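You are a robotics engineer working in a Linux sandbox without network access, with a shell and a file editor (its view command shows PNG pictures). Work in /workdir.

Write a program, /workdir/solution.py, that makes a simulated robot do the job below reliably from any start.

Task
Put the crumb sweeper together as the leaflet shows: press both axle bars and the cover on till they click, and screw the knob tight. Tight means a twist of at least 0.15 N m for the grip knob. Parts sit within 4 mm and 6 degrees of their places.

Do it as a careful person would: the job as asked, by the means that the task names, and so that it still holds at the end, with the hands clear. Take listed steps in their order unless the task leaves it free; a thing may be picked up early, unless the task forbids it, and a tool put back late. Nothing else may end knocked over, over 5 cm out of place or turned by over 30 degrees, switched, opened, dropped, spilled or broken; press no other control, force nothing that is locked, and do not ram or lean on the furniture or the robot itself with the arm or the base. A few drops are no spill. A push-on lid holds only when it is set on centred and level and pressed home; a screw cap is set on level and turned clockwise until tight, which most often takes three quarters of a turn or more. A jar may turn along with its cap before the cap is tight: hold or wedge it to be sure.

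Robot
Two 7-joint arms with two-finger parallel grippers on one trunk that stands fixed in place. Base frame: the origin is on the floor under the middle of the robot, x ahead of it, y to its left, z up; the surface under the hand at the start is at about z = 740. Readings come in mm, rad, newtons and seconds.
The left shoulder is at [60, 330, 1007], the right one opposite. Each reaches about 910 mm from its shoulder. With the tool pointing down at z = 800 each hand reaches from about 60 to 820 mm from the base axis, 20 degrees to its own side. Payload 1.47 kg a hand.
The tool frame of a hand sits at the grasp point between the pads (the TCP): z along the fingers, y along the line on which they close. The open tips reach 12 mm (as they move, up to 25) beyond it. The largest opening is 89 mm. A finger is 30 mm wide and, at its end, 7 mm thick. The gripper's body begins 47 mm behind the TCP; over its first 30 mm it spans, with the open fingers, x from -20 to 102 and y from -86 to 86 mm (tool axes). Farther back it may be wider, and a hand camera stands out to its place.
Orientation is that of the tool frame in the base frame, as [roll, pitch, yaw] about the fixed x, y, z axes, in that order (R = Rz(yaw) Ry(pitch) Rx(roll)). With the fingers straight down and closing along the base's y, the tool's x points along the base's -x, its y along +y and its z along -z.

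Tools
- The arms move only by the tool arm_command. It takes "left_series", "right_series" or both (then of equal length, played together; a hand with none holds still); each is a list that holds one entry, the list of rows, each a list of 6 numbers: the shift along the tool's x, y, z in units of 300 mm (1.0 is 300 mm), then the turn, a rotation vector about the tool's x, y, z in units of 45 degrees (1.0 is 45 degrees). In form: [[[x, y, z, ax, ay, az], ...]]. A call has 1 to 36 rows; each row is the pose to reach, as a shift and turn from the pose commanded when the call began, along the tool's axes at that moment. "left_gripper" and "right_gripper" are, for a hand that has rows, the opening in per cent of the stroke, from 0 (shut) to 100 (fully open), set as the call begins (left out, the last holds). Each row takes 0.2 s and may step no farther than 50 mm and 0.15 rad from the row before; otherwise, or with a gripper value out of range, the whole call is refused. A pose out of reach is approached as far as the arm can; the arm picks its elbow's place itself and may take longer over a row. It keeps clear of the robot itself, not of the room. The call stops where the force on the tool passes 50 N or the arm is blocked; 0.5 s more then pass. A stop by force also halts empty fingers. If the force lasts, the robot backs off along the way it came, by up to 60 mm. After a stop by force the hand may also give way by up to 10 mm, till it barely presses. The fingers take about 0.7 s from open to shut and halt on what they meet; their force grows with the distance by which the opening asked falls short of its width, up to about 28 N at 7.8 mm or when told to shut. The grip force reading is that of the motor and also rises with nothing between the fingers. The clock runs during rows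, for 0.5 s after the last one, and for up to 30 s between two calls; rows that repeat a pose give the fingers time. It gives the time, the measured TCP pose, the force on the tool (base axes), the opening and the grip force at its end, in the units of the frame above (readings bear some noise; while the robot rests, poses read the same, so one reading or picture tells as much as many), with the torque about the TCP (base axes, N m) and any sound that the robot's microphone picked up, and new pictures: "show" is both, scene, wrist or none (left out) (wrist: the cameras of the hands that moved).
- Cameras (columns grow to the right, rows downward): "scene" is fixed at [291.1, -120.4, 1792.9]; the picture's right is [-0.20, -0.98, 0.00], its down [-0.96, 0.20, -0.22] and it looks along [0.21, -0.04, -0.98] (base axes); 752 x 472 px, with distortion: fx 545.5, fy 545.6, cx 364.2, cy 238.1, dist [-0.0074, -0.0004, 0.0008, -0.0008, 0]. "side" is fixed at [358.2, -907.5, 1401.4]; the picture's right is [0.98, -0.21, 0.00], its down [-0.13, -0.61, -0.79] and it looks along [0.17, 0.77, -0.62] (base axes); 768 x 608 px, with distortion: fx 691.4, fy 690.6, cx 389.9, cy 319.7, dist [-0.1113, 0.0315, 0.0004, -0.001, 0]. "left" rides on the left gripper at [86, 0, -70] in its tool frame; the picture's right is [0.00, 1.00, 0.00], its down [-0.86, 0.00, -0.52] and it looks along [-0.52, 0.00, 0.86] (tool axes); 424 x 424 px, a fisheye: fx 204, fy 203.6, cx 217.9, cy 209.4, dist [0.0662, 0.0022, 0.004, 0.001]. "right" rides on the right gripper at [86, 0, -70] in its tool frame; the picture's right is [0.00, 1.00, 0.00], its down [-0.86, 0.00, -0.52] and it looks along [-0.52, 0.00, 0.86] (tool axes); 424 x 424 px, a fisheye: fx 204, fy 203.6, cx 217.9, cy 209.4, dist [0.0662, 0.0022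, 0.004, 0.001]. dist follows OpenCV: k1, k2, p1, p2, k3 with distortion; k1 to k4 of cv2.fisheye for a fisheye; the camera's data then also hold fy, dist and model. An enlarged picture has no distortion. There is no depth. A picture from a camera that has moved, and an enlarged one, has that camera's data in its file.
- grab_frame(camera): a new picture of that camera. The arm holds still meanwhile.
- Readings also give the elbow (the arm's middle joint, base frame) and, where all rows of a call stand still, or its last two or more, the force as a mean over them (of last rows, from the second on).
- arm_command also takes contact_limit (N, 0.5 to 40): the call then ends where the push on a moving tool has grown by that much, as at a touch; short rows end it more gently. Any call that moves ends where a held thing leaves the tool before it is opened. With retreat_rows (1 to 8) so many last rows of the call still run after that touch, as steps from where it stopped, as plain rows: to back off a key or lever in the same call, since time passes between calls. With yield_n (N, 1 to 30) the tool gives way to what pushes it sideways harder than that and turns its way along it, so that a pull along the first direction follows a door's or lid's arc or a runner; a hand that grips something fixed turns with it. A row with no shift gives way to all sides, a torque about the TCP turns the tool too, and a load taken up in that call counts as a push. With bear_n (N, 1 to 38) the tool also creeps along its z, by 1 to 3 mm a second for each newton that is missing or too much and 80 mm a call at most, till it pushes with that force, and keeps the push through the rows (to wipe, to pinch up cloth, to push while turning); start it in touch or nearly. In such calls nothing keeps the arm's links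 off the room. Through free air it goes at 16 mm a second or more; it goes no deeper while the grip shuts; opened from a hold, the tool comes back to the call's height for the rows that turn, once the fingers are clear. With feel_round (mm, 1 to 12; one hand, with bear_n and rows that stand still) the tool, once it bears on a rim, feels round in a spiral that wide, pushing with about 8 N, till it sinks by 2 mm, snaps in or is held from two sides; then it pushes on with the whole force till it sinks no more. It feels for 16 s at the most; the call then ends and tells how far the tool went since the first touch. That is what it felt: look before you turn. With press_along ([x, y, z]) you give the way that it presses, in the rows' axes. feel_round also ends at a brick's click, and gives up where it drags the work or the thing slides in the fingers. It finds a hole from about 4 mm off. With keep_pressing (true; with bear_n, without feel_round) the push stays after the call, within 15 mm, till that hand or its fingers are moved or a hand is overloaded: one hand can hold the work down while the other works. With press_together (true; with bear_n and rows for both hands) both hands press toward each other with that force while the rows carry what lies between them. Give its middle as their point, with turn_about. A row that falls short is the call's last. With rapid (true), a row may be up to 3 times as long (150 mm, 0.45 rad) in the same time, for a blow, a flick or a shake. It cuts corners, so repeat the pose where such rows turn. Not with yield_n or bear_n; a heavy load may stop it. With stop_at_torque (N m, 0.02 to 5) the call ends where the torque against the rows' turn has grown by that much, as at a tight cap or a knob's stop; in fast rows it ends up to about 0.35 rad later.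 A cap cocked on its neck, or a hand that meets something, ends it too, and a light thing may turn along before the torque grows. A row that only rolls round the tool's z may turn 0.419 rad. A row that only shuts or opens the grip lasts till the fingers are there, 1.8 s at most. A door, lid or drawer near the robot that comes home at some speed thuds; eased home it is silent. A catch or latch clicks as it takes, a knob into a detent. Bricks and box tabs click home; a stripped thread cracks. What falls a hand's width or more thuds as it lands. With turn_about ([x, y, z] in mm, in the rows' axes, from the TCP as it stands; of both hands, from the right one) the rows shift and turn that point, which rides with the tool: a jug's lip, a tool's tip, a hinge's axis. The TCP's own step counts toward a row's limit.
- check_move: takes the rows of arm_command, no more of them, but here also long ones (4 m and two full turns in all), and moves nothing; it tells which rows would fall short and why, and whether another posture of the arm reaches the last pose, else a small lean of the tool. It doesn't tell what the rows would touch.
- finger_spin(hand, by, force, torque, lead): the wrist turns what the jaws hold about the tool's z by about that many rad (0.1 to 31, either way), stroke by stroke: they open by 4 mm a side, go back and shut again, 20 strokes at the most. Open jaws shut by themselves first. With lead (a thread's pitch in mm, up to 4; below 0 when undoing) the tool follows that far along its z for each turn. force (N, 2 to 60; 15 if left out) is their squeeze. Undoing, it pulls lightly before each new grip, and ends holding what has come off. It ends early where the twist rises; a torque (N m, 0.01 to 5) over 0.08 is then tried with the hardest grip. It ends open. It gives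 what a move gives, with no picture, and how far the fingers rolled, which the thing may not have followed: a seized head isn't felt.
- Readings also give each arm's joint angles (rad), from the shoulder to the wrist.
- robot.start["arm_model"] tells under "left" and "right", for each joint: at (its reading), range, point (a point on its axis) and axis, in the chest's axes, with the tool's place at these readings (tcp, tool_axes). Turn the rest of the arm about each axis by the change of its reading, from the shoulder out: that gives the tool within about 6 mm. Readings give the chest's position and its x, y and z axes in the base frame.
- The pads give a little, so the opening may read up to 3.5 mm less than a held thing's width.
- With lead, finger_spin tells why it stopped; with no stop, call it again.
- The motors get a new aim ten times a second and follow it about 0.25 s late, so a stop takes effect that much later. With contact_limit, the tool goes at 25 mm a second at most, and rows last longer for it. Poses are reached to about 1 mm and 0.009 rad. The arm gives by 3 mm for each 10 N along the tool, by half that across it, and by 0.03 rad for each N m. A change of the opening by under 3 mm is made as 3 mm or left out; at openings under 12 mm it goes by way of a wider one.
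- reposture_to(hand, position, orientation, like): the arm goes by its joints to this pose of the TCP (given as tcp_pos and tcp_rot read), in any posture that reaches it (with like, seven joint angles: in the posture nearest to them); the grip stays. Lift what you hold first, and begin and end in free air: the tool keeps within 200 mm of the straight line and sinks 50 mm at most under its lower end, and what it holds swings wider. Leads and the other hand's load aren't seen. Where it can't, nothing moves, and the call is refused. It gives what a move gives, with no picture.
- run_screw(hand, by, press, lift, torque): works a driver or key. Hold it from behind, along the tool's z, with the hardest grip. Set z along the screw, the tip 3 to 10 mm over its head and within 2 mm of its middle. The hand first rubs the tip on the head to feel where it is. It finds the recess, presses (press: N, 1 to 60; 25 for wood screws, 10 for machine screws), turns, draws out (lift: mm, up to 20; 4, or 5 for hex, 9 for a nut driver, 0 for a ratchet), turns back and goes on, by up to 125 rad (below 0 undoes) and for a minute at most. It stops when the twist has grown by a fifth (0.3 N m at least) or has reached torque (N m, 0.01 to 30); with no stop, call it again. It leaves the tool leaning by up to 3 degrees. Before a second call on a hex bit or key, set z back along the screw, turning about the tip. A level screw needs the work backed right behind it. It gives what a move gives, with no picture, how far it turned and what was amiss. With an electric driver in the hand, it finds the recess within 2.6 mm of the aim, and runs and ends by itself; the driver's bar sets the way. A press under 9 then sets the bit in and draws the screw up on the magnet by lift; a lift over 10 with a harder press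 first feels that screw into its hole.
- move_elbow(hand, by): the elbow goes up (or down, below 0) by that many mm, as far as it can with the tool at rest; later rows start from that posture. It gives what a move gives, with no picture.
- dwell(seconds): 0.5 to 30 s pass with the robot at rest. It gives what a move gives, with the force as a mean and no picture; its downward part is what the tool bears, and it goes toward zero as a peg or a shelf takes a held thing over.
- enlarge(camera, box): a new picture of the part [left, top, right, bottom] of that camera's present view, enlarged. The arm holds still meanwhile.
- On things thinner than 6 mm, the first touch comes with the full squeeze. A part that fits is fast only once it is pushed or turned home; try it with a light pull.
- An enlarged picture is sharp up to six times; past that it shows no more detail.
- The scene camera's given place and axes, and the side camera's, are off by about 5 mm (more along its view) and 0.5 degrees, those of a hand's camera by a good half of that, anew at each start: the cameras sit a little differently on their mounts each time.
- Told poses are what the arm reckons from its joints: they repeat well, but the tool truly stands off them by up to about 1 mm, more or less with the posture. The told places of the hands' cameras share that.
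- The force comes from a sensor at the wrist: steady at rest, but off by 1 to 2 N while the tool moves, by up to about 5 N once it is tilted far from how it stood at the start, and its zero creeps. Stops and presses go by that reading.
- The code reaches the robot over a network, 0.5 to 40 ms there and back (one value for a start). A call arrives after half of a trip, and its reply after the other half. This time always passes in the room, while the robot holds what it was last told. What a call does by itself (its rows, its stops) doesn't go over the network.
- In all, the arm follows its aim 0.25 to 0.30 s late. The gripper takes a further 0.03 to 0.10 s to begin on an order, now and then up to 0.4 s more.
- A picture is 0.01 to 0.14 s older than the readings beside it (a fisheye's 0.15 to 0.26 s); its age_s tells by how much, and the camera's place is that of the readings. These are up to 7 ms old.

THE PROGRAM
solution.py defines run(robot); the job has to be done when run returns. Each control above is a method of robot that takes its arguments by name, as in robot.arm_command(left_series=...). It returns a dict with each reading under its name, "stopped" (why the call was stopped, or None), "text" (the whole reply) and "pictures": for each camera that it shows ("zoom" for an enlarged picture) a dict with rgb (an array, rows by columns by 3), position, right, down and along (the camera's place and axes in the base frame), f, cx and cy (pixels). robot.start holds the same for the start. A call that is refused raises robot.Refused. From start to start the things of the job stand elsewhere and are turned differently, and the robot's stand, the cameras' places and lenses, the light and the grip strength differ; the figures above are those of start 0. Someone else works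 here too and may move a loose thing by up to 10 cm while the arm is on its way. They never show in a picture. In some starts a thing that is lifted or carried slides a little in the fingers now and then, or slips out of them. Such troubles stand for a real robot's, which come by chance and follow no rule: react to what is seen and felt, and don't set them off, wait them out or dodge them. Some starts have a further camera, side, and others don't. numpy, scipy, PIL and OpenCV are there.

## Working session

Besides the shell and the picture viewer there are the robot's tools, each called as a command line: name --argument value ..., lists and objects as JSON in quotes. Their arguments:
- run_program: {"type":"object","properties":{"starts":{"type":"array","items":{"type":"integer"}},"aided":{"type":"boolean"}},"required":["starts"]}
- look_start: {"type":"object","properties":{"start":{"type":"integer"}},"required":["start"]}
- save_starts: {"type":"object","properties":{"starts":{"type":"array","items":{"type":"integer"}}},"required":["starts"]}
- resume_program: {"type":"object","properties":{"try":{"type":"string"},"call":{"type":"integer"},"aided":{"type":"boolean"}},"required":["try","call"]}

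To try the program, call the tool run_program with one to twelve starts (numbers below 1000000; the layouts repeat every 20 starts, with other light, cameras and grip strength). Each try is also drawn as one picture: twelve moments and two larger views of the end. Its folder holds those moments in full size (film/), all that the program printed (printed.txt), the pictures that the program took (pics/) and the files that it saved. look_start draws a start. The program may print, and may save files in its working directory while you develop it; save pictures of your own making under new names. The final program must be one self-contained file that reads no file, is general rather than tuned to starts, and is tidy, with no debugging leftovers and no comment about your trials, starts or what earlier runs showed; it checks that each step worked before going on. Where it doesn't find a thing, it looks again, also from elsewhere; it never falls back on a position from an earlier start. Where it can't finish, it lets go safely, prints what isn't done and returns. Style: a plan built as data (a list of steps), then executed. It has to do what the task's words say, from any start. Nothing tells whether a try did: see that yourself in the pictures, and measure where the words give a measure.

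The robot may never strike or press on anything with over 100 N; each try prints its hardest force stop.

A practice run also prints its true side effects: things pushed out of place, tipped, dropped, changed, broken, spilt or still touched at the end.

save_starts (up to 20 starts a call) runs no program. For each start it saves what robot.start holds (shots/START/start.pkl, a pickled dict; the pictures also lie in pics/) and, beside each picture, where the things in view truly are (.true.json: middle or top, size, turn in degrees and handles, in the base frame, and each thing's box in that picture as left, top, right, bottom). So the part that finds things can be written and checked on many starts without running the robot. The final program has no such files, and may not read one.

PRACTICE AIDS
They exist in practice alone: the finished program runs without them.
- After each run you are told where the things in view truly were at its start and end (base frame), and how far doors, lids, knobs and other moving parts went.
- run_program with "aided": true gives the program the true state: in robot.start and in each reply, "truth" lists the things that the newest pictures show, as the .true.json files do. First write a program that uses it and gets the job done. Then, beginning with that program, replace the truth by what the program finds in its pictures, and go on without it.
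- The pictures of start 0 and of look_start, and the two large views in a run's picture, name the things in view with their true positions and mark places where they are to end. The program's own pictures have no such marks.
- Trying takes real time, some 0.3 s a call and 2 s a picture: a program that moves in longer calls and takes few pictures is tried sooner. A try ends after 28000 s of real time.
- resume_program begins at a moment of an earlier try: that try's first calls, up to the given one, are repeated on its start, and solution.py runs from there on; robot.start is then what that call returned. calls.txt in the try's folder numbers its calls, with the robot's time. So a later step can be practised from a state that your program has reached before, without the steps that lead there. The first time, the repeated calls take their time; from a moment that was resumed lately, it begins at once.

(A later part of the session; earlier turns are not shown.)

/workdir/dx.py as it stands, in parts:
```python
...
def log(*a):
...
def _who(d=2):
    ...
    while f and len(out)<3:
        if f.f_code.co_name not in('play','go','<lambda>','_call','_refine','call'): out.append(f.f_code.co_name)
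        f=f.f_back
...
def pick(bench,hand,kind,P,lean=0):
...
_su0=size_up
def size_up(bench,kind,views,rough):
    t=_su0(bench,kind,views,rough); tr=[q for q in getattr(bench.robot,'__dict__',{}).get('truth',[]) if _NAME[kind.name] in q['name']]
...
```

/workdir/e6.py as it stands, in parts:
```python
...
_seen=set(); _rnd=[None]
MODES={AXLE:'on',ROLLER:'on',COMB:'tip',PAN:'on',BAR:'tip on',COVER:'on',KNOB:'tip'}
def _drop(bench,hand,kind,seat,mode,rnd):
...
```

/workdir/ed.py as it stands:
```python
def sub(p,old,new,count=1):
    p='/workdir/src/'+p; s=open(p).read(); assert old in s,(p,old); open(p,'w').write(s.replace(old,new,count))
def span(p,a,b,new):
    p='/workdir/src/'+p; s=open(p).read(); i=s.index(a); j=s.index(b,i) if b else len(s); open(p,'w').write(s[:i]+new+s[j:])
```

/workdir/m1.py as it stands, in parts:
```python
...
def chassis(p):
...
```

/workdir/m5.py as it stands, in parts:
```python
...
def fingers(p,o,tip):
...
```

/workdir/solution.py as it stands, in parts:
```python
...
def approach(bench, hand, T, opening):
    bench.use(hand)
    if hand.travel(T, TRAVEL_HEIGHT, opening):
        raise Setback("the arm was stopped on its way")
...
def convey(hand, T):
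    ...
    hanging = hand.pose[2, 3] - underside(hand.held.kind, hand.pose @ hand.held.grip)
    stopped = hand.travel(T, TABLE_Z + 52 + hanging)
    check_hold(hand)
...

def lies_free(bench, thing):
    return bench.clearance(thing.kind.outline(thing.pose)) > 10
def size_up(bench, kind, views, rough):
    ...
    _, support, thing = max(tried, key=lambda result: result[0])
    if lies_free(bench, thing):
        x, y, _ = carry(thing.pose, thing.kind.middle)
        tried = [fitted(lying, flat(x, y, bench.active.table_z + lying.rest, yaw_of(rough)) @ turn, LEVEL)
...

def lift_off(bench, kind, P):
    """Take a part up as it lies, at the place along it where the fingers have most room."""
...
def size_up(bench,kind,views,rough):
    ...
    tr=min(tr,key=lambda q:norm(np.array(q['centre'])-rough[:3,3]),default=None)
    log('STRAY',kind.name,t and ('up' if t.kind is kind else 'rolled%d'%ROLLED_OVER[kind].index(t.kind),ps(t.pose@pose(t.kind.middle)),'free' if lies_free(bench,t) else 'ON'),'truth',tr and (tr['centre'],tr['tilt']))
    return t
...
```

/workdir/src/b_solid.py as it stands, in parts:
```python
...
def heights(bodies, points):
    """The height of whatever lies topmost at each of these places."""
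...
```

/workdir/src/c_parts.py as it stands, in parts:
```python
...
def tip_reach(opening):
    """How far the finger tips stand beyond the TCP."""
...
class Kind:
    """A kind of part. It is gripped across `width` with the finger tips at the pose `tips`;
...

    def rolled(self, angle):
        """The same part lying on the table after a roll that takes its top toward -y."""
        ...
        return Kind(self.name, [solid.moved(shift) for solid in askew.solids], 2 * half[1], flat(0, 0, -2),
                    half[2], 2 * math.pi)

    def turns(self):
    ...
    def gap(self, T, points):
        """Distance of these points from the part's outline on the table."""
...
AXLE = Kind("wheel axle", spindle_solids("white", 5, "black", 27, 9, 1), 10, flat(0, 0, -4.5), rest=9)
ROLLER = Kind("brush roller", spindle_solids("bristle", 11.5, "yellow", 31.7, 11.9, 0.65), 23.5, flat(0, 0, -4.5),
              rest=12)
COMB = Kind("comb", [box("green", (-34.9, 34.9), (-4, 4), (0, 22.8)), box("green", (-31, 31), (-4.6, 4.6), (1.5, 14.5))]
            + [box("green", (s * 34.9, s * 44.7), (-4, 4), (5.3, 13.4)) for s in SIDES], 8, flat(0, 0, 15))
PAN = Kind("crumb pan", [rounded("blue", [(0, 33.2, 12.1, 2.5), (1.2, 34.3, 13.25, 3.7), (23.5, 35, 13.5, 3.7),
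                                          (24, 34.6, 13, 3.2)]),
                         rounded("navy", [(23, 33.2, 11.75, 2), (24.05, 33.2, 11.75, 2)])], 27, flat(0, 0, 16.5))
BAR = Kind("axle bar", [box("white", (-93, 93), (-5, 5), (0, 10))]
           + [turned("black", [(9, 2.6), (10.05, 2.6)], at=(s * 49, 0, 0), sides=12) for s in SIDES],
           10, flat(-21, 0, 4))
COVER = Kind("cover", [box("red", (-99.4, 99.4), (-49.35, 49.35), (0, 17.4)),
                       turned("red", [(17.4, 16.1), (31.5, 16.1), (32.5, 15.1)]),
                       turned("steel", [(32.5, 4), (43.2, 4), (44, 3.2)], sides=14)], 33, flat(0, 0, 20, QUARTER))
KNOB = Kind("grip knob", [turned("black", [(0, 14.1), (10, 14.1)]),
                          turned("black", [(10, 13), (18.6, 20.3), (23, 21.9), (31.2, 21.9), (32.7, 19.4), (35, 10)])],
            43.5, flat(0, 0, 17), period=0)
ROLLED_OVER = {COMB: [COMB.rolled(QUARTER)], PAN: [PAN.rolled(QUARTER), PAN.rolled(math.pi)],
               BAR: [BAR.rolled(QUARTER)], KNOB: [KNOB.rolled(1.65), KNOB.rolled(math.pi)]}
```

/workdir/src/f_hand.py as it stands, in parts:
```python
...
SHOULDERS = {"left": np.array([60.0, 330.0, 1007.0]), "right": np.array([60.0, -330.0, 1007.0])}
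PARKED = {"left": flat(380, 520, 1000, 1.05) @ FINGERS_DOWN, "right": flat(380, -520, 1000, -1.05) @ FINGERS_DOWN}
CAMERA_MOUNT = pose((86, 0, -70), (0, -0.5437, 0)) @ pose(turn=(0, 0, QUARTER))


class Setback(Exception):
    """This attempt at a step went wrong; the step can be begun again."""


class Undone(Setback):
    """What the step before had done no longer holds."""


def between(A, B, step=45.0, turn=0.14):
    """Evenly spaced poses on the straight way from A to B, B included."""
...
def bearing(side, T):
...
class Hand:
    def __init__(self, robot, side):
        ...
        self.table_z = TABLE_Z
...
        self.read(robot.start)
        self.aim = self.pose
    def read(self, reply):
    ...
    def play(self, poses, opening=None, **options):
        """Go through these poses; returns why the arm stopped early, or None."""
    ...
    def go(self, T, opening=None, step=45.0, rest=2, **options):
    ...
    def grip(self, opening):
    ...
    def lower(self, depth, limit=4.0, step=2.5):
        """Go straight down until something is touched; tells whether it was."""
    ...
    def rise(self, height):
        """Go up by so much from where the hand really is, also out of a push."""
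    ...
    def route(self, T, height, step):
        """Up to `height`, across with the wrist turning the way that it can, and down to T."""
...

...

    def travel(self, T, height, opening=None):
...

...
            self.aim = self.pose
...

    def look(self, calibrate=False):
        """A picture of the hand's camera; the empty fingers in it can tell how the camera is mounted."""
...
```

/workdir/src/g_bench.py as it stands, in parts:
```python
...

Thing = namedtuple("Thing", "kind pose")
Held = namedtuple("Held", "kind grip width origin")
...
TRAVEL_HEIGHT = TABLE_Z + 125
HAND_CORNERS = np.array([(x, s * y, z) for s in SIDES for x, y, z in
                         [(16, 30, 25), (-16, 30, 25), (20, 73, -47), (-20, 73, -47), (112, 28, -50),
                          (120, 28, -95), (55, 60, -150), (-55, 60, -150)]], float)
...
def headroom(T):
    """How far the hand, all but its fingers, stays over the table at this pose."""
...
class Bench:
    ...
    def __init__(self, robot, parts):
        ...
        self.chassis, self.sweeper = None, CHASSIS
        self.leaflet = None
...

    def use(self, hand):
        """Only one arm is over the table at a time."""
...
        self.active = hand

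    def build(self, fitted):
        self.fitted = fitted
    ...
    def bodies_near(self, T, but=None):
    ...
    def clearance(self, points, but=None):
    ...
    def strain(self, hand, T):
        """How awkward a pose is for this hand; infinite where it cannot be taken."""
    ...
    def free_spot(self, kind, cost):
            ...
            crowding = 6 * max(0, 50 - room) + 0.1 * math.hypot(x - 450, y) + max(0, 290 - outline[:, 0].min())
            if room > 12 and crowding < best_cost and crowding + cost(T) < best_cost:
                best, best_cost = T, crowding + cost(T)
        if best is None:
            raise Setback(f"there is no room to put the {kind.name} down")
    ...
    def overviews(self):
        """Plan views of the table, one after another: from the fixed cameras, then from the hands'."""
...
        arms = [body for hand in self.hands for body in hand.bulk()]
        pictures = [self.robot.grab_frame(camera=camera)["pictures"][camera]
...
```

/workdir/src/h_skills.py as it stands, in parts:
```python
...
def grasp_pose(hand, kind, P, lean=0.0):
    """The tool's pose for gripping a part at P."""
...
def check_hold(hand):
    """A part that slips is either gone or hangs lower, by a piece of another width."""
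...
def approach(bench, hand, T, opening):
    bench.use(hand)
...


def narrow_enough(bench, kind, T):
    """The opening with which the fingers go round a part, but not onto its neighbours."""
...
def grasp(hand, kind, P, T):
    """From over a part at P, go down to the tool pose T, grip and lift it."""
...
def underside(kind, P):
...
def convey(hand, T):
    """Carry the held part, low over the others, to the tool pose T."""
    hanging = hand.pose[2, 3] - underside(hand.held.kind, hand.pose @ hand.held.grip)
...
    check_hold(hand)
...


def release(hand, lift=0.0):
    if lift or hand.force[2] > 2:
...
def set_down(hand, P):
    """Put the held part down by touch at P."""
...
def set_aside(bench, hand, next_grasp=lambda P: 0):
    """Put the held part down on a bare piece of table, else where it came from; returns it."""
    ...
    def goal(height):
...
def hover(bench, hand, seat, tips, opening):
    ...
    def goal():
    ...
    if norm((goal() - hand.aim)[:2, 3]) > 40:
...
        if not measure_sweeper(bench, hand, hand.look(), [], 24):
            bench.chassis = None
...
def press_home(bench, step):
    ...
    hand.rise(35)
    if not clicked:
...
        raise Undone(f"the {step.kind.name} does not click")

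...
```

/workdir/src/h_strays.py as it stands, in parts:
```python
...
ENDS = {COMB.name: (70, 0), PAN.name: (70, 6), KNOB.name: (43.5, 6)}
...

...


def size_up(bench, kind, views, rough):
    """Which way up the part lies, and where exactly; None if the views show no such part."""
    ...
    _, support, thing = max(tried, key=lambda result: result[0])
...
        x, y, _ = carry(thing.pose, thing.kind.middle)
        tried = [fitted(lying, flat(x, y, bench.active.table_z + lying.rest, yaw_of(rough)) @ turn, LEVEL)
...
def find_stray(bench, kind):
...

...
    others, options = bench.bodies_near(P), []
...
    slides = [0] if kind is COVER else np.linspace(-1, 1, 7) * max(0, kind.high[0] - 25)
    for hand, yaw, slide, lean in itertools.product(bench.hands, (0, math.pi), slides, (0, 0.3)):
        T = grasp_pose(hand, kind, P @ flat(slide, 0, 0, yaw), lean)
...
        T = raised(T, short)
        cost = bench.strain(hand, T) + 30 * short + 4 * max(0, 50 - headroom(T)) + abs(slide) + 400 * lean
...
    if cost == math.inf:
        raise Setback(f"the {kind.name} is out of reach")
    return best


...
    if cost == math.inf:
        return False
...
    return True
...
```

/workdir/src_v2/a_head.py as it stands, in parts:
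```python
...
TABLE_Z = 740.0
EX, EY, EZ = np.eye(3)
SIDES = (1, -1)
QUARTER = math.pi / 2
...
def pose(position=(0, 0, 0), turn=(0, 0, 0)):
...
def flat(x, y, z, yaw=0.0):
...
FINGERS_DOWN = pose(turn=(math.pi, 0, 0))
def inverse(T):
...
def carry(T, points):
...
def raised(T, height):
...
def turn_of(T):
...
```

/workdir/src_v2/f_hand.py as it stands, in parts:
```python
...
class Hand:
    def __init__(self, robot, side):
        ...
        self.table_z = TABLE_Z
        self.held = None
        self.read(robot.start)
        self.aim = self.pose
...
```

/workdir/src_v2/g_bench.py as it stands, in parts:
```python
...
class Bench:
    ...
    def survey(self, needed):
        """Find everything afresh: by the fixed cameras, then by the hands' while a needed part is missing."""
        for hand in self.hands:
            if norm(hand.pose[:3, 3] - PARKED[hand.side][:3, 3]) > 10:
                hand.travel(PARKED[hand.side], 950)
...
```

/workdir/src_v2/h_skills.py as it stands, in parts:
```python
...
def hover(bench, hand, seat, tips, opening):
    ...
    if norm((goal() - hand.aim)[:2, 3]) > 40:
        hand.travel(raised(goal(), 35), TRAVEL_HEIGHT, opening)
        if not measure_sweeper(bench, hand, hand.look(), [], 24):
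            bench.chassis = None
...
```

```bash
cd /workdir; cat runs/020_start0/log.txt | cut -c1-170
```

```text
left parked [-0.46 -0.35 -0.07  2.3  -0.02  1.19  0.54]
l (400, 0) -90 [-0.1  0.8  0.1] [ 0.7  1.2 -2.4] [-0.6  0.9 -1. ] [-0.1  1.2  0.6]
l (400, 0) -45 [-0.1  0.8  0.9] [ 1.7  0.9 -2.7] [-0.4  1.2 -0.4] [-0.1  1.2  0.6]
l (400, 0) 0 [-0.   0.8 -1.6] [ 0.2 -1.3 -0.7] [-0.4  1.3  0.3] [0.1 1.2 0.4]
l (400, 0) 45 [-0.2  0.8 -0.6] [-2.   1.4  2.5] [-0.8  1.4  1.3] [-0.9  1.7  1.3]
   repostured [-0.45 -0.35 -0.07  2.3  -0.03  1.19  0.54]
l (400, 0) 90 [-0.1  0.8  0.1] [-1.1  1.6  2.6] [0.3 0.8 1.2] [0.  1.2 0.5]
l (480, 140) -90 [-0.1  0.8  0.1] [ 0.8  1.3 -2.5] [-0.6  0.9 -1. ] [-0.   1.2  0.5]
l (480, 140) -45 [-0.1  0.8  0.8] [-1.3  0.1 -0.6] [-0.9  1.4 -0.1] [-0.6  1.4  1. ]
   repostured [-0.45 -0.35 -0.07  2.3  -0.03  1.2   0.54]
l (480, 140) 0 [-0.   0.8 -1.5] [ 0.2 -1.3 -0.6] [ 0.   1.3 -0. ] [-0.2  1.2  0.7]
l (480, 140) 45 [ 0.   0.8 -0.8] [1.3 0.1 0.5] [0.9 1.5 0.1] [0.5 1.3 0. ]
   repostured [-0.45 -0.35 -0.08  2.3  -0.03  1.19  0.54]
l (480, 140) 90 [-0.1  0.8  0.1] [-1.1  1.6  2.6] [0.4 0.8 1.2] [0.  1.2 0.5]
l (480, -60) -90 [-0.4  1.   0.3] [-0.3  1.2 -1.7] [-1.   1.3 -0.9] [0.2 1.2 0.3]
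l (480, -60) -45 [0.6 1.  0.4] [ 1.9  1.1 -2.5] [ 0.4  1.4 -1. ] [0.4 1.3 0.2]
   repostured [-0.45 -0.35 -0.08  2.29 -0.03  1.2   0.54]
l (480, -60) 0 [-0.2  0.9 -1.4] [ 0.4 -1.2 -1.4] [ 0.2  1.5 -0.1] [-0.4  1.3  0.9]
   repostured [-0.45 -0.35 -0.08  2.3  -0.03  1.19  0.54]
l (480, -60) 45 [-0.3  0.9 -0.6] [-1.8  0.9  2.5] [-0.1  1.3  0.8] [-0.   1.2  0.5]
l (480, -60) 90 [-0.3  0.9  0.2] [-1.   1.5  2.4] [0.2 0.9 1.3] [-0.   1.2  0.5]
l (580, 260) -90 [-0.1  0.8  0.1] [ 0.6  1.2 -2.3] [-0.6  1.  -1. ] [-0.   1.2  0.5]
l (580, 260) -45 [-0.1  0.8  0.9] [-1.2  0.1 -0.6] [-0.9  1.5 -0.2] [-0.5  1.3  1. ]
   repostured [-0.45 -0.35 -0.07  2.29 -0.03  1.2   0.54]
l (580, 260) 0 [-0.1  0.8 -1.5] [ 0.2 -1.1 -0.6] [ 0.2  1.4 -0.1] [-0.2  1.2  0.7]
l (580, 260) 45 [ 0.2  0.9 -0.9] [1.3 0.1 0.5] [0.9 1.6 0.2] [ 0.6  1.4 -0. ]
   repostured [-0.46 -0.35 -0.07  2.29 -0.02  1.2   0.54]
l (580, 260) 90 [-0.1  0.8  0.1] [-0.9  1.4  2.4] [0.4 0.9 1.2] [-0.   1.2  0.5]
right parked [ 0.21 -0.45 -0.64  2.29 -0.28  1.23  0.76]
r (400, 0) -90 [ 0.   0.8 -0. ] [ 1.   1.5 -2.6] [-0.4  0.8 -1.1] [-0.3  1.3  0.8]
r (400, 0) -45 [0.  0.8 0.8] [-0.6 -0.1 -1. ] [-0.9  1.5 -0.1] [-0.7  1.5  1.1]
r (400, 0) 0 [-1.   1.2 -0.9] [-2.9  0.9  1.5] [-0.9  1.7  0.6] [-0.9  1.7  1.3]
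   repostured [ 0.17 -0.44 -0.61  2.29 -0.26  1.23  0.74]
r (400, 0) 45 [ 0.1  0.8 -0.8] [-1.7  0.9  2.6] [0.3 1.2 0.5] [-0.3  1.2  0.8]
r (400, 0) 90 [ 0.   0.8 -0. ] [-0.9  1.3  2.5] [0.6 0.9 1. ] [-0.3  1.2  0.8]
r (480, -140) -90 [ 0.1  0.8 -0. ] [ 1.1  1.6 -2.6] [-0.3  0.8 -1.2] [-0.4  1.3  0.8]
r (480, -140) -45 [0.1 0.8 0.7] [-0.8 -0.  -1. ] [-0.7  1.4 -0.2] [0.3 1.2 0.2]
   repostured [ 0.17 -0.44 -0.61  2.29 -0.26  1.23  0.75]
r (480, -140) 0 [ 0.1  0.8 -1.7] [ 0.2 -1.3 -0.7] [-0.   1.3  0. ] [-0.1  1.2  0.6]
r (480, -140) 45 [ 0.   0.8 -0.8] [1.3 0.2 0.5] [0.9 1.5 0.1] [0.5 1.4 0. ]
   repostured [ 0.17 -0.44 -0.61  2.29 -0.26  1.23  0.75]
r (480, -140) 90 [ 0.1  0.8 -0. ] [-0.9  1.3  2.5] [0.6 0.9 1. ] [-0.2  1.2  0.7]
r (480, 60) -90 [-0.   0.9  0. ] [ 0.6  1.2 -2.2] [-0.6  1.  -1.1] [-0.1  1.2  0.6]
r (480, 60) -45 [-0.2  0.9  0.9] [-1.1  0.1 -0.6] [-0.9  1.6 -0.3] [-0.6  1.4  1. ]
   repostured [ 0.17 -0.43 -0.61  2.29 -0.26  1.23  0.74]
r (480, 60) 0 [ 0.1  0.9 -1.6] SHORT 3 None [ 3.1  0.5 -2.9] [ 0.7  1.7 -0.3] [0.5 1.3 0.1]
   repostured [ 0.17 -0.44 -0.61  2.29 -0.26  1.23  0.75]
r (480, 60) 45 [ 0.1  0.9 -0.8] SHORT 3 None [ 1.9 -0.6 -0.6] [ 2.7 -1.5 -2.3] SHORT 35 None [ 3.  -1.2 -2.5] SHORT 3 None
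   repostured [ 0.17 -0.43 -0.61  2.29 -0.26  1.23  0.74]
r (480, 60) 90 [ 0.   0.9 -0. ] [-0.5  1.2  2.1] [0.6 1.  1.1] [-0.4  1.3  0.8]
r (580, -260) -90 [ 0.3  0.9 -0.2] [ 1.1  1.6 -2.5] [-0.2  0.8 -1.3] [-0.4  1.3  0.8]
r (580, -260) -45 [0.3 0.9 0.6] [ 0.5 -0.  -1.9] [-0.5  1.3 -0.4] [0.1 1.2 0.4]
   repostured [ 0.17 -0.44 -0.61  2.29 -0.26  1.23  0.75]
r (580, -260) 0 [ 0.2  0.9 -1.7] [ 3.   0.6 -2.8] [ 0.7  1.6 -0.4] [ 0.6  1.4 -0.1]
   repostured [ 0.17 -0.43 -0.61  2.29 -0.26  1.23  0.74]
r (580, -260) 45 [ 0.2  0.9 -0.9] [ 1.9 -0.5 -0.4] [ 2.8 -1.7 -2.3] SHORT 34 None [ 3.  -1.2 -2.5]
   repostured [ 0.17 -0.43 -0.61  2.29 -0.26  1.23  0.74]
r (580, -260) 90 [ 0.2  0.8 -0.1] [-0.4  1.1  2.1] [0.7 1.  1. ] [-0.3  1.2  0.8]
```

```bash
cd /workdir; python3 - <<'EOF'
exec(open('/workdir/ed.py').read())
# --- arrival checks and parking
sub('f_hand.py','''CAMERA_MOUNT =''','''PARKED = {"left": flat(380, 520, 1000, 1.05) @ FINGERS_DOWN, "right": flat(380, -520, 1000, -1.05) @ FINGERS_DOWN}
CAMERA_MOUNT =''')
sub('g_bench.py','''PARKED = {"left": flat(380, 520, 1000, 1.05) @ FINGERS_DOWN, "right": flat(380, -520, 1000, -1.05) @ FINGERS_DOWN}
''','')
span('g_bench.py','class Setback(Exception)','Thing = namedtuple','')
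sub('f_hand.py','''def between(A, B''','''class Setback(Exception):
    """This attempt at a step went wrong; the step can be begun again."""


class Undone(Setback):
    """What the step before had done no longer holds."""


def between(A, B''')
sub('f_hand.py','''        self.held = None
        self.read''','''        self.held, self.easy_joints = None, None
        self.read''')
span('f_hand.py','''    def travel(self''','''    def look(self''','''    def is_at(self, T):
        off = inverse(T) @ self.pose
        return norm(off[:3, 3]) < 10 and norm(turn_of(off)) < 0.1

    def travel(self, T, height, opening=None):
        """Go to T by way of `height`; tells whether the hand got there."""
        return not self.play(self.route(T, height, 22 if self.held else 45), opening) and self.is_at(T)

    def park(self):
        """Go out of the way; an arm that has wound itself up goes back to its first parked posture."""
        T = PARKED[self.side]
        there = self.is_at(T) or self.travel(T, 920)
        if there and self.easy_joints is None:
            self.easy_joints = self.joints
        if not there or np.abs(self.joints - self.easy_joints).max() > 1.2:
            self.rise(max(0, 950 - self.pose[2, 3]))
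            like = {} if self.easy_joints is None else {"like": self.easy_joints.tolist()}
            self.read(self.robot.reposture_to(hand=self.side, position=T[:3, 3].tolist(), **like,
                                              orientation=Rotation.from_matrix(T[:3, :3]).as_euler("xyz").tolist()))
            self.aim = self.pose
        if not self.is_at(T):
            raise Setback(f"the {self.side} arm does not get out of the way")

''')
span('g_bench.py','''    def use(self''','''    def build(''','''    def use(self, hand):
        """Only one arm is over the table at a time."""
        for other in self.hands:
            if other is not hand:
                other.park()
        self.active = hand

''')
span('g_bench.py','''        for hand in self.hands:
            if norm(hand.pose[:3, 3] - PARKED''','''        arms = [body''','''        self.use(None)
''')
span('h_skills.py','''    if hand.travel(T, TRAVEL_HEIGHT, opening):''','''def narrow_enough''','''    if not hand.travel(T, TRAVEL_HEIGHT, opening):
        raise Setback("the arm did not get where it was sent")


''')
span('h_skills.py','''    stopped = hand.travel(T, TABLE_Z + 52 + hanging)''','''def release(''','''    there = hand.travel(T, TABLE_Z + 52 + hanging)
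    check_hold(hand)
    if not there:
        raise Setback("the arm did not get where it was sent")


''')
sub('h_skills.py','''        hand.travel(raised(goal(), 35), TRAVEL_HEIGHT, opening)
''','''        approach(bench, hand, raised(goal(), 35), opening)
''')
sub('g_bench.py','''        self.leaflet = None

''','''        self.leaflet = None
        self.overturned = set()

''')
sub('h_skills.py','''    if not clicked:
        raise''','''    if not clicked:
        bench.overturned |= {BAR} & {step.kind}
        raise''')
# --- strays
span('h_strays.py','def lies_free(','def size_up(','''def room_round(bench, kind, P):
    return bench.clearance(kind.outline(P))


''')
sub('h_strays.py','    if lies_free(bench, thing):\n        x, y, _','    if room_round(bench, *thing) > 3:\n        x, y, _')
span('h_strays.py','def lift_off(',None,'''def roomiest_grasp(bench, kind, P):
    """The grasp on a part as it lies at which the fingers get deepest, and by how much they fall short."""
    others, options = bench.bodies_near(P), []
    feelers = [(x, y, 0) for x in np.linspace(-15, 15, 7) for y in (2, 7, 12)] + [(x, 18.5, -11.8) for x in (-8, 0, 8)]
    feelers = np.vstack([(np.array(feelers) + (0, kind.width / 2, tip_reach(kind.width))) * (1, s, 1) for s in SIDES])
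    slides = [0] if kind is COVER else np.linspace(-1, 1, 7) * max(0, kind.high[0] - 25)
    for hand, yaw, slide, lean in itertools.product(bench.hands, (0, math.pi), slides, (0, 0.3)):
        T = grasp_pose(hand, kind, P @ flat(slide, 0, 0, yaw), lean)
        points = carry(T, feelers)
        short = max(0, (heights(others, points) + 1 - points[:, 2]).max())
        T = raised(T, short)
        cost = bench.strain(hand, T) + 30 * short + 4 * max(0, 50 - headroom(T)) + abs(slide) + 400 * lean
        options.append((cost + 40 * (hand is not bench.active), hand, T, short))
    cost, *best = min(options, key=lambda option: option[0])
    if cost == math.inf:
        raise Setback(f"the {kind.name} is out of reach")
    return best


def push_clear(bench, kind, P):
    """Push a hemmed-in part along its length to where it has room; tells whether there was a way."""
    options, blade = [], np.array([(x, y, 0) for x in np.linspace(-16, 16, 5) for y in (-14, 0, 14)])
    for hand, turn, yaw, aside, way in itertools.product(bench.hands, (0, math.pi), (QUARTER, -QUARTER), (0, -11, 11),
                                                         range(30, 151, 30)):
        U = levelled(P) @ flat(0, 0, 0, turn)
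        path = [flat(*carry(U, np.array([x - kind.high[0] - 18, aside, 0]))[:2], hand.table_z + 3 + tip_reach(0),
                     yaw_of(U) + yaw) @ FINGERS_DOWN for x in np.linspace(0, way + 11, 8)]
        ahead = carry(U, np.outer(np.linspace(0, way, 12) + kind.high[0], EX))
        if bench.clearance(np.vstack([ahead, *[carry(T, blade) for T in path]])) > 1:
            room = bench.clearance(carry(U @ flat(way, 0, 0), blade)) + 14 - kind.width / 2
            outside = max(0, 300 - (U @ flat(way, 0, 0))[0, 3])
            cost = bench.strain(hand, path[0]) + bench.strain(hand, path[-1]) + way + 20 * max(0, 24 - room)
            options.append((cost + abs(aside) + 10 * outside, hand, path))
    cost, hand, path = min(options, key=lambda option: option[0], default=(math.inf, None, None))
    if cost == math.inf:
        return False
    approach(bench, hand, raised(path[0], 45), 0)
    if not hand.lower(45):
        hand.go(path[-1], step=5, contact_limit=6)
    hand.rise(45)
    return True


def righting(lying):
    """How a part that has rolled over is gripped, and how it is then turned back.
    The hand leans far over to grip its ends; a bar is gripped as ever and tipped out of the fingers."""
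    if lying.name not in ENDS:
        return lying, pose(turn=(-0.95, 0, 0))
    span, depth = ENDS[lying.name]
    tips = pose((0, depth, 0), (1.08, 0, 0)) @ flat(0, 0, 0, QUARTER)
    return Kind(lying.name, lying.solids, span, tips, lying.rest, lying.period), pose(turn=(-1.47, 0, 0))


def stand_up(bench, hand, kind):
    """Lay the held part down where the hand can swing round it, and turn it back a quarter at a time."""
    stages = [righting(lying) for lying in dict.fromkeys([hand.held.kind, ROLLED_OVER[kind][0]])]
    outline = (HAND_CORNERS[:, None] + HAND_CORNERS).reshape(-1, 3) / 2

    def awkwardness(P):
        gripped, back = stages[0]
        poses = [U @ inverse(gripped.grip()) for U in (P, P @ back)]
        corners = np.vstack([carry(T, outline) for T in poses])
        room = bench.clearance(corners[corners[:, 2] < TABLE_Z + 55])
        # The hand has to lean across the line of the forearm, or the wrist would pass through straight.
        askew = abs(wrap(yaw_of(P) - bearing(hand.side, P @ FINGERS_DOWN), math.pi))
        return sum(bench.strain(hand, T) for T in poses) + 10 * max(0, 25 - room) + 600 * askew

    P = set_aside(bench, hand, awkwardness).pose
    for gripped, back in stages:
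        pick(bench, hand, gripped, P)
        P = hand.held.origin
        set_down(hand, raised(P @ back, hand.table_z - underside(gripped, P @ back)))


def recover(bench, kind):
    """Bring a missing part to stand free and upright on the table; tells whether it now does."""
    for _ in range(6):
        thing = find_stray(bench, kind)
        if thing is None:
            break
        room, upright = room_round(bench, *thing), thing.kind is kind and kind not in bench.overturned
        if upright and room > 20:
            bench.loose.append(thing)
            return True
        hand, T, short = roomiest_grasp(bench, *thing)
        if short > 3 and underside(*thing) < TABLE_Z + 4 and push_clear(bench, *thing):
            continue
        approach(bench, hand, raised(T, 50), thing.kind.width + 8)
        hand.go(raised(T, thing.kind.high[2] - thing.kind.tips[2, 3] + 12), rest=0)
        grasp(hand, *thing, T)
        if upright or room <= 3:
            set_aside(bench, hand)
        else:
            bench.overturned.clear()
            stand_up(bench, hand, kind)
    return False
''')
EOF
sed -i "s/'free' if lies_free(bench,t) else 'ON'/'room %.0f'%room_round(bench,*t)/" dx.py
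python3 -c "exec(open('dv.py').read())"; grep -n "travel(" src/*.py
```

```text
src/f_hand.py:146:    def travel(self, T, height, opening=None):
src/f_hand.py:153:        there = self.is_at(T) or self.travel(T, 920)
src/g_bench.py:124:            hand.travel(flat(x, y, 960, math.copysign(QUARTER, SHOULDERS[side][1])) @ FINGERS_DOWN, 960, 40)
src/h_skills.py:78:    if not hand.travel(T, TRAVEL_HEIGHT, opening):
src/h_skills.py:128:    there = hand.travel(T, TABLE_Z + 52 + hanging)
```

```bash
cd /workdir; python3 - <<'EOF'
exec(open('/workdir/ed.py').read())
sub('g_bench.py','        self.overturned = set()\n','        self.overturned = None\n')
sub('h_skills.py','''        bench.overturned |= {BAR} & {step.kind}
''','''        if step.kind is BAR:
            bench.overturned = BAR  # a bar looks the same upside down, but does not click that way
''')
sub('h_strays.py','kind not in bench.overturned','kind is not bench.overturned')
sub('h_strays.py','            bench.overturned.clear()\n','            bench.overturned = None\n')
sub('h_strays.py','''    P = set_aside(bench, hand, awkwardness).pose
''','''    def ways(P):
        return [P @ turn for turn in stages[0][0].turns()]

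    P = min(ways(set_aside(bench, hand, lambda P: min(map(awkwardness, ways(P)))).pose), key=awkwardness)
''')
sub('h_strays.py','''    for hand, turn, yaw, aside, way in itertools.product(bench.hands, (0, math.pi), (QUARTER, -QUARTER), (0, -11, 11),
                                                         range(30, 151, 30)):''','''    for hand, turn, yaw, aside, way in itertools.product(bench.hands, (0, math.pi), (QUARTER, -QUARTER),
                                                         (0, -10, 10, -13, 13), range(30, 151, 30)):''')
sub('c_parts.py','def rolled(self, angle):','def rolled(self, angle, period=2 * math.pi):')
sub('c_parts.py','half[2], 2 * math.pi)','half[2], period)')
sub('c_parts.py','BAR.rolled(QUARTER)','BAR.rolled(QUARTER, math.pi)')
sub('g_bench.py','''            if room > 12 and crowding < best_cost and crowding + cost(T) < best_cost:
                best, best_cost = T, crowding + cost(T)
''','''            total = crowding + cost(T) if room > 12 and crowding < best_cost else math.inf
            if total < best_cost:
                best, best_cost = T, total
''')
s=open('e6.py').read()
s=s.replace("MODES={AXLE:'on',ROLLER:'on',COMB:'tip',PAN:'on',BAR:'tip on',COVER:'on',KNOB:'tip'}","MODES={AXLE:'by',ROLLER:'by none none',COMB:'tip tip by',PAN:'side by',BAR:'tip tip by',COVER:'on',KNOB:'tip'}")
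s=s.replace("""    else:
        Q=bench""","""    elif mode=='none': return False
    elif mode in('by','side'):
        y=46+kind.high[1]+rnd.uniform(2,5) if mode=='by' else 46+6
        Q=min([bench.chassis@flat(rnd.uniform(-40,40),s*y,(26 if mode=='by' else 45)-kind.low[2],0)@t for t in kind.turns() for s in SIDES],key=lambda U:bench.strain(hand,U@inverse(grip))+1000*(min(t.kind.gap(t.pose,kind.outline(U)).min() for t in bench.loose)<15))
        if bench.strain(hand,Q@inverse(grip))==math.inf: return False
        convey(hand,raised(Q,20)@inverse(grip)); hand.go(Q@inverse(grip),step=10,contact_limit=4)
    else:
        Q=bench""")
open('e6.py','w').write(s)
EOF
cat >> dx.py <<'EOF'
_t0=Hand.travel
def _travel(s,T,*a):
    r=_t0(s,T,*a); off=inverse(T)@s.pose
    if norm(off[:3,3])>3: log('SHORT',norm(off[:3,3]),r)
    return r
Hand.travel=_travel
_pc0=push_clear
def push_clear(*a):
    r=_pc0(*a); log('PUSHED',r); return r
EOF
sed -i "s/'_call','_refine','call')/'_call','_refine','call','_travel','_bear','_survey')/" dx.py
./mk.sh e6.py
```

```text
(no output)
```

run_program --starts '[3,8,10,11]' --aided true

```text
start 3: the program ran to its end; ended at 1759 s after 943 calls; force stops 0; side effects: none; picture: runs/021_start3/film.png
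truly, at the start (base frame, mm): sweeper chassis middle [529.0, -31.0, 754.0], turned -23.0 degrees; wheel axle middle [444.0, 115.0, 749.0], turned -111.0 degrees; brush roller middle [406.0, 213.0, 752.0], turned 38.0 degrees; crumb pan middle [701.0, 230.0, 752.0], turned 83.0 degrees; wheel axle middle [553.0, 301.0, 749.0], turned 178.0 degrees; brush roller middle [733.0, 64.0, 752.0], turned -15.0 degrees; crumb pan middle [706.0, -66.0, 752.0], turned -164.0 degrees; brush comb middle [672.0, 74.0, 751.0], turned -168.0 degrees; axle bar middle [373.0, -215.0, 745.0], turned 91.0 degrees; axle bar middle [335.0, 85.0, 745.0], turned 96.0 degrees; sweeper cover middle [553.0, -375.0, 762.0], turned 69.0 degrees; grip knob middle [596.0, -194.0, 757.0], turned 94.0 degrees
truly, at the end (base frame, mm): sweeper chassis middle [547.0, -36.0, 754.0], turned -23.0 degrees; sweeper cover middle [547.0, -36.0, 778.0], turned 157.0 degrees; grip knob middle [373.0, 35.0, 760.0], turned 162.0 degrees; toothpick pot middle [430.0, 815.0, 770.0], turned -90.0 degrees; tasting cup middle [405.0, -840.0, 757.0], turned -90.0 degrees; white dish middle [635.0, 745.0, 748.0], turned -90.0 degrees; funnel lid middle [495.0, -850.0, 748.0], turned -90.0 degrees; soy sauce cruet middle [470.0, 900.0, 783.0], turned -90.0 degrees
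wheel axle: injected
wheel axle: injected
brush roller: injected
comb: injected
crumb pan: injected
crumb pan: injected
axle bar: injected
axle bar: the fingers have missed the axle bar
axle bar: the fingers have missed the axle bar
axle bar: injected
cover: injected
grip knob: injected
grip knob: the grip knob is not where it was
grip knob: the grip knob is not where it was
grip knob: the grip knob does not go into its place
grip knob: the grip knob is not where it was
grip knob: the fingers have missed the grip knob
Not done: start_thread grip knob, tighten grip knob

start 8: the program ran to its end; ended at 397 s after 195 calls; force stops 0; side effects: none; picture: runs/021_start8/film.png
truly, at the start (base frame, mm): sweeper chassis middle [552.0, -123.0, 754.0], turned -93.0 degrees; wheel axle middle [391.0, 29.0, 749.0], turned 166.0 degrees; brush roller middle [677.0, -208.0, 752.0], turned -139.0 degrees; crumb pan middle [700.0, -67.0, 752.0], turned 106.0 degrees; wheel axle middle [413.0, 141.0, 749.0], turned -67.0 degrees; brush roller middle [569.0, 171.0, 752.0], turned -80.0 degrees; crumb pan middle [736.0, 51.0, 752.0], turned 14.0 degrees; brush comb middle [658.0, 35.0, 751.0], turned -133.0 degrees; axle bar middle [377.0, -118.0, 745.0], turned -120.0 degrees; axle bar middle [453.0, -181.0, 745.0], turned 91.0 degrees; sweeper cover middle [531.0, -412.0, 762.0], turned -80.0 degrees; grip knob middle [361.0, -249.0, 757.0], turned -5.0 degrees
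truly, at the end (base frame, mm): sweeper chassis middle [553.0, -125.0, 754.0], turned -92.0 degrees; wheel axle middle [493.0, -225.0, 749.0], turned -4.0 degrees; brush roller middle [677.0, -208.0, 752.0], turned -139.0 degrees; crumb pan middle [700.0, -67.0, 752.0], turned 106.0 degrees; wheel axle middle [555.0, -48.0, 749.0], turned -92.0 degrees; brush roller middle [569.0, 171.0, 752.0], turned -80.0 degrees; crumb pan middle [736.0, 51.0, 752.0], turned 14.0 degrees; brush comb middle [658.0, 35.0, 751.0], turned -133.0 degrees; axle bar middle [377.0, -118.0, 745.0], turned -120.0 degrees; axle bar middle [453.0, -181.0, 745.0], turned 91.0 degrees; sweeper cover middle [531.0, -412.0, 762.0], turned -80.0 degrees; grip knob middle [361.0, -249.0, 757.0], turned -5.0 degrees; toothpick pot middle [430.0, 765.0, 770.0], turned -90.0 degrees; white dish middle [635.0, 695.0, 748.0], turned -90.0 degrees; soy sauce cruet middle [470.0, 850.0, 783.0], turned -90.0 degrees; vinegar cruet middle [560.0, 845.0, 783.0], turned -90.0 degrees
wheel axle: injected
wheel axle: injected
wheel axle: the fingers have missed the wheel axle
wheel axle: the fingers have missed the wheel axle
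wheel axle: the fingers have missed the wheel axle
wheel axle: the fingers have missed the wheel axle
wheel axle: the fingers have missed the wheel axle
Not done: lay_in wheel axle, lay_in brush roller, lay_in brush roller, lay_in comb, lay_in crumb pan, lay_in crumb pan, lay_in axle bar, press_home axle bar, lay_in axle bar, press_home axle bar, lay_in cover, press_home cover, start_thread grip knob, tighten grip knob

start 10: the program ran to its end; ended at 467 s after 264 calls; force stops 0; side effects: sw axle0 on the floor; picture: runs/021_start10/film.png
truly, at the start (base frame, mm): sweeper chassis middle [697.0, -101.0, 754.0], turned 92.0 degrees; wheel axle middle [512.0, -196.0, 749.0], turned -13.0 degrees; brush roller middle [764.0, 57.0, 752.0], turned -130.0 degrees; crumb pan middle [611.0, 196.0, 752.0], turned 15.0 degrees; wheel axle middle [634.0, 86.0, 749.0], turned -118.0 degrees; brush roller middle [490.0, 98.0, 752.0], turned -164.0 degrees; crumb pan middle [744.0, 182.0, 752.0], turned -139.0 degrees; brush comb middle [421.0, 156.0, 751.0], turned 24.0 degrees; axle bar middle [475.0, -6.0, 745.0], turned 158.0 degrees; axle bar middle [398.0, -207.0, 745.0], turned -79.0 degrees; sweeper cover middle [647.0, -381.0, 762.0], turned -82.0 degrees; grip knob middle [496.0, -303.0, 757.0], turned -57.0 degrees
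truly, at the end (base frame, mm): sweeper chassis middle [727.0, -97.0, 754.0], turned 91.0 degrees; wheel axle middle [343.0, 96.0, 9.0], turned -19.0 degrees; brush roller middle [764.0, 57.0, 752.0], turned -130.0 degrees; crumb pan middle [611.0, 196.0, 752.0], turned 15.0 degrees; wheel axle middle [459.0, -102.0, 749.0], turned -136.0 degrees; brush roller middle [490.0, 98.0, 752.0], turned -164.0 degrees; crumb pan middle [744.0, 182.0, 752.0], turned -139.0 degrees; brush comb middle [421.0, 156.0, 751.0], turned 24.0 degrees; axle bar middle [475.0, -6.0, 745.0], turned 158.0 degrees; axle bar middle [398.0, -207.0, 745.0], turned -79.0 degrees; sweeper cover middle [647.0, -385.0, 762.0], turned -82.0 degrees; grip knob middle [496.0, -303.0, 757.0], turned -57.0 degrees; toothpick pot middle [480.0, 765.0, 770.0], turned -90.0 degrees; soy sauce cruet middle [520.0, 850.0, 783.0], turned -90.0 degrees; white dish middle [685.0, 695.0, 748.0], turned -90.0 degrees
wheel axle: injected
wheel axle: no hand gets the wheel axle to its place
wheel axle: no hand gets the wheel axle to its place
wheel axle: no hand gets the wheel axle to its place
wheel axle: no hand gets the wheel axle to its place
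wheel axle: no hand gets the wheel axle to its place
Not done: lay_in wheel axle, lay_in wheel axle, lay_in brush roller, lay_in brush roller, lay_in comb, lay_in crumb pan, lay_in crumb pan, lay_in axle bar, press_home axle bar, lay_in axle bar, press_home axle bar, lay_in cover, press_home cover, start_thread grip knob, tighten grip knob

start 11: the program ran to its end; ended at 280 s after 162 calls; force stops 0; side effects: none; picture: runs/021_start11/film.png
truly, at the start (base frame, mm): sweeper chassis middle [500.0, -206.0, 754.0], turned -180.0 degrees; wheel axle middle [660.0, -101.0, 749.0], turned 163.0 degrees; brush roller middle [394.0, 182.0, 752.0], turned 6.0 degrees; crumb pan middle [517.0, 203.0, 752.0], turned 104.0 degrees; wheel axle middle [480.0, 22.0, 749.0], turned -57.0 degrees; brush roller middle [493.0, -66.0, 752.0], turned 82.0 degrees; crumb pan middle [588.0, 36.0, 752.0], turned -94.0 degrees; brush comb middle [607.0, 133.0, 751.0], turned 99.0 degrees; axle bar middle [369.0, -134.0, 745.0], turned -89.0 degrees; axle bar middle [327.0, -82.0, 745.0], turned -95.0 degrees; sweeper cover middle [521.0, -433.0, 762.0], turned 163.0 degrees; grip knob middle [326.0, -297.0, 757.0], turned -17.0 degrees; leaflet middle [823.0, -239.0, 873.0], turned -96.0 degrees
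truly, at the end (base frame, mm): sweeper chassis middle [501.0, -204.0, 754.0], turned 179.0 degrees; wheel axle middle [639.0, -255.0, 749.0], turned 92.0 degrees; brush roller middle [394.0, 182.0, 752.0], turned 6.0 degrees; crumb pan middle [517.0, 203.0, 752.0], turned 104.0 degrees; wheel axle middle [578.0, -205.0, 749.0], turned -1.0 degrees; brush roller middle [493.0, -66.0, 752.0], turned 82.0 degrees; crumb pan middle [588.0, 36.0, 752.0], turned -94.0 degrees; brush comb middle [607.0, 133.0, 751.0], turned 99.0 degrees; axle bar middle [369.0, -134.0, 745.0], turned -89.0 degrees; axle bar middle [327.0, -82.0, 745.0], turned -95.0 degrees; sweeper cover middle [521.0, -433.0, 762.0], turned 163.0 degrees; grip knob middle [326.0, -297.0, 757.0], turned -17.0 degrees; toothpick pot middle [380.0, 715.0, 770.0], turned -90.0 degrees; white dish middle [585.0, 645.0, 748.0], turned -90.0 degrees; soy sauce cruet middle [420.0, 800.0, 783.0], turned -90.0 degrees; vinegar cruet middle [510.0, 795.0, 783.0], turned -90.0 degrees
wheel axle: injected
wheel axle: the fingers have missed the wheel axle
wheel axle: injected
wheel axle: the fingers have missed the wheel axle
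wheel axle: the fingers have missed the wheel axle
wheel axle: the fingers have missed the wheel axle
wheel axle: the fingers have missed the wheel axle
wheel axle: the fingers have missed the wheel axle
Not done: lay_in wheel axle, lay_in brush roller, lay_in brush roller, lay_in comb, lay_in crumb pan, lay_in crumb pan, lay_in axle bar, press_home axle bar, lay_in axle bar, press_home axle bar, lay_in cover, press_home cover, start_thread grip knob, tighten grip knob
```

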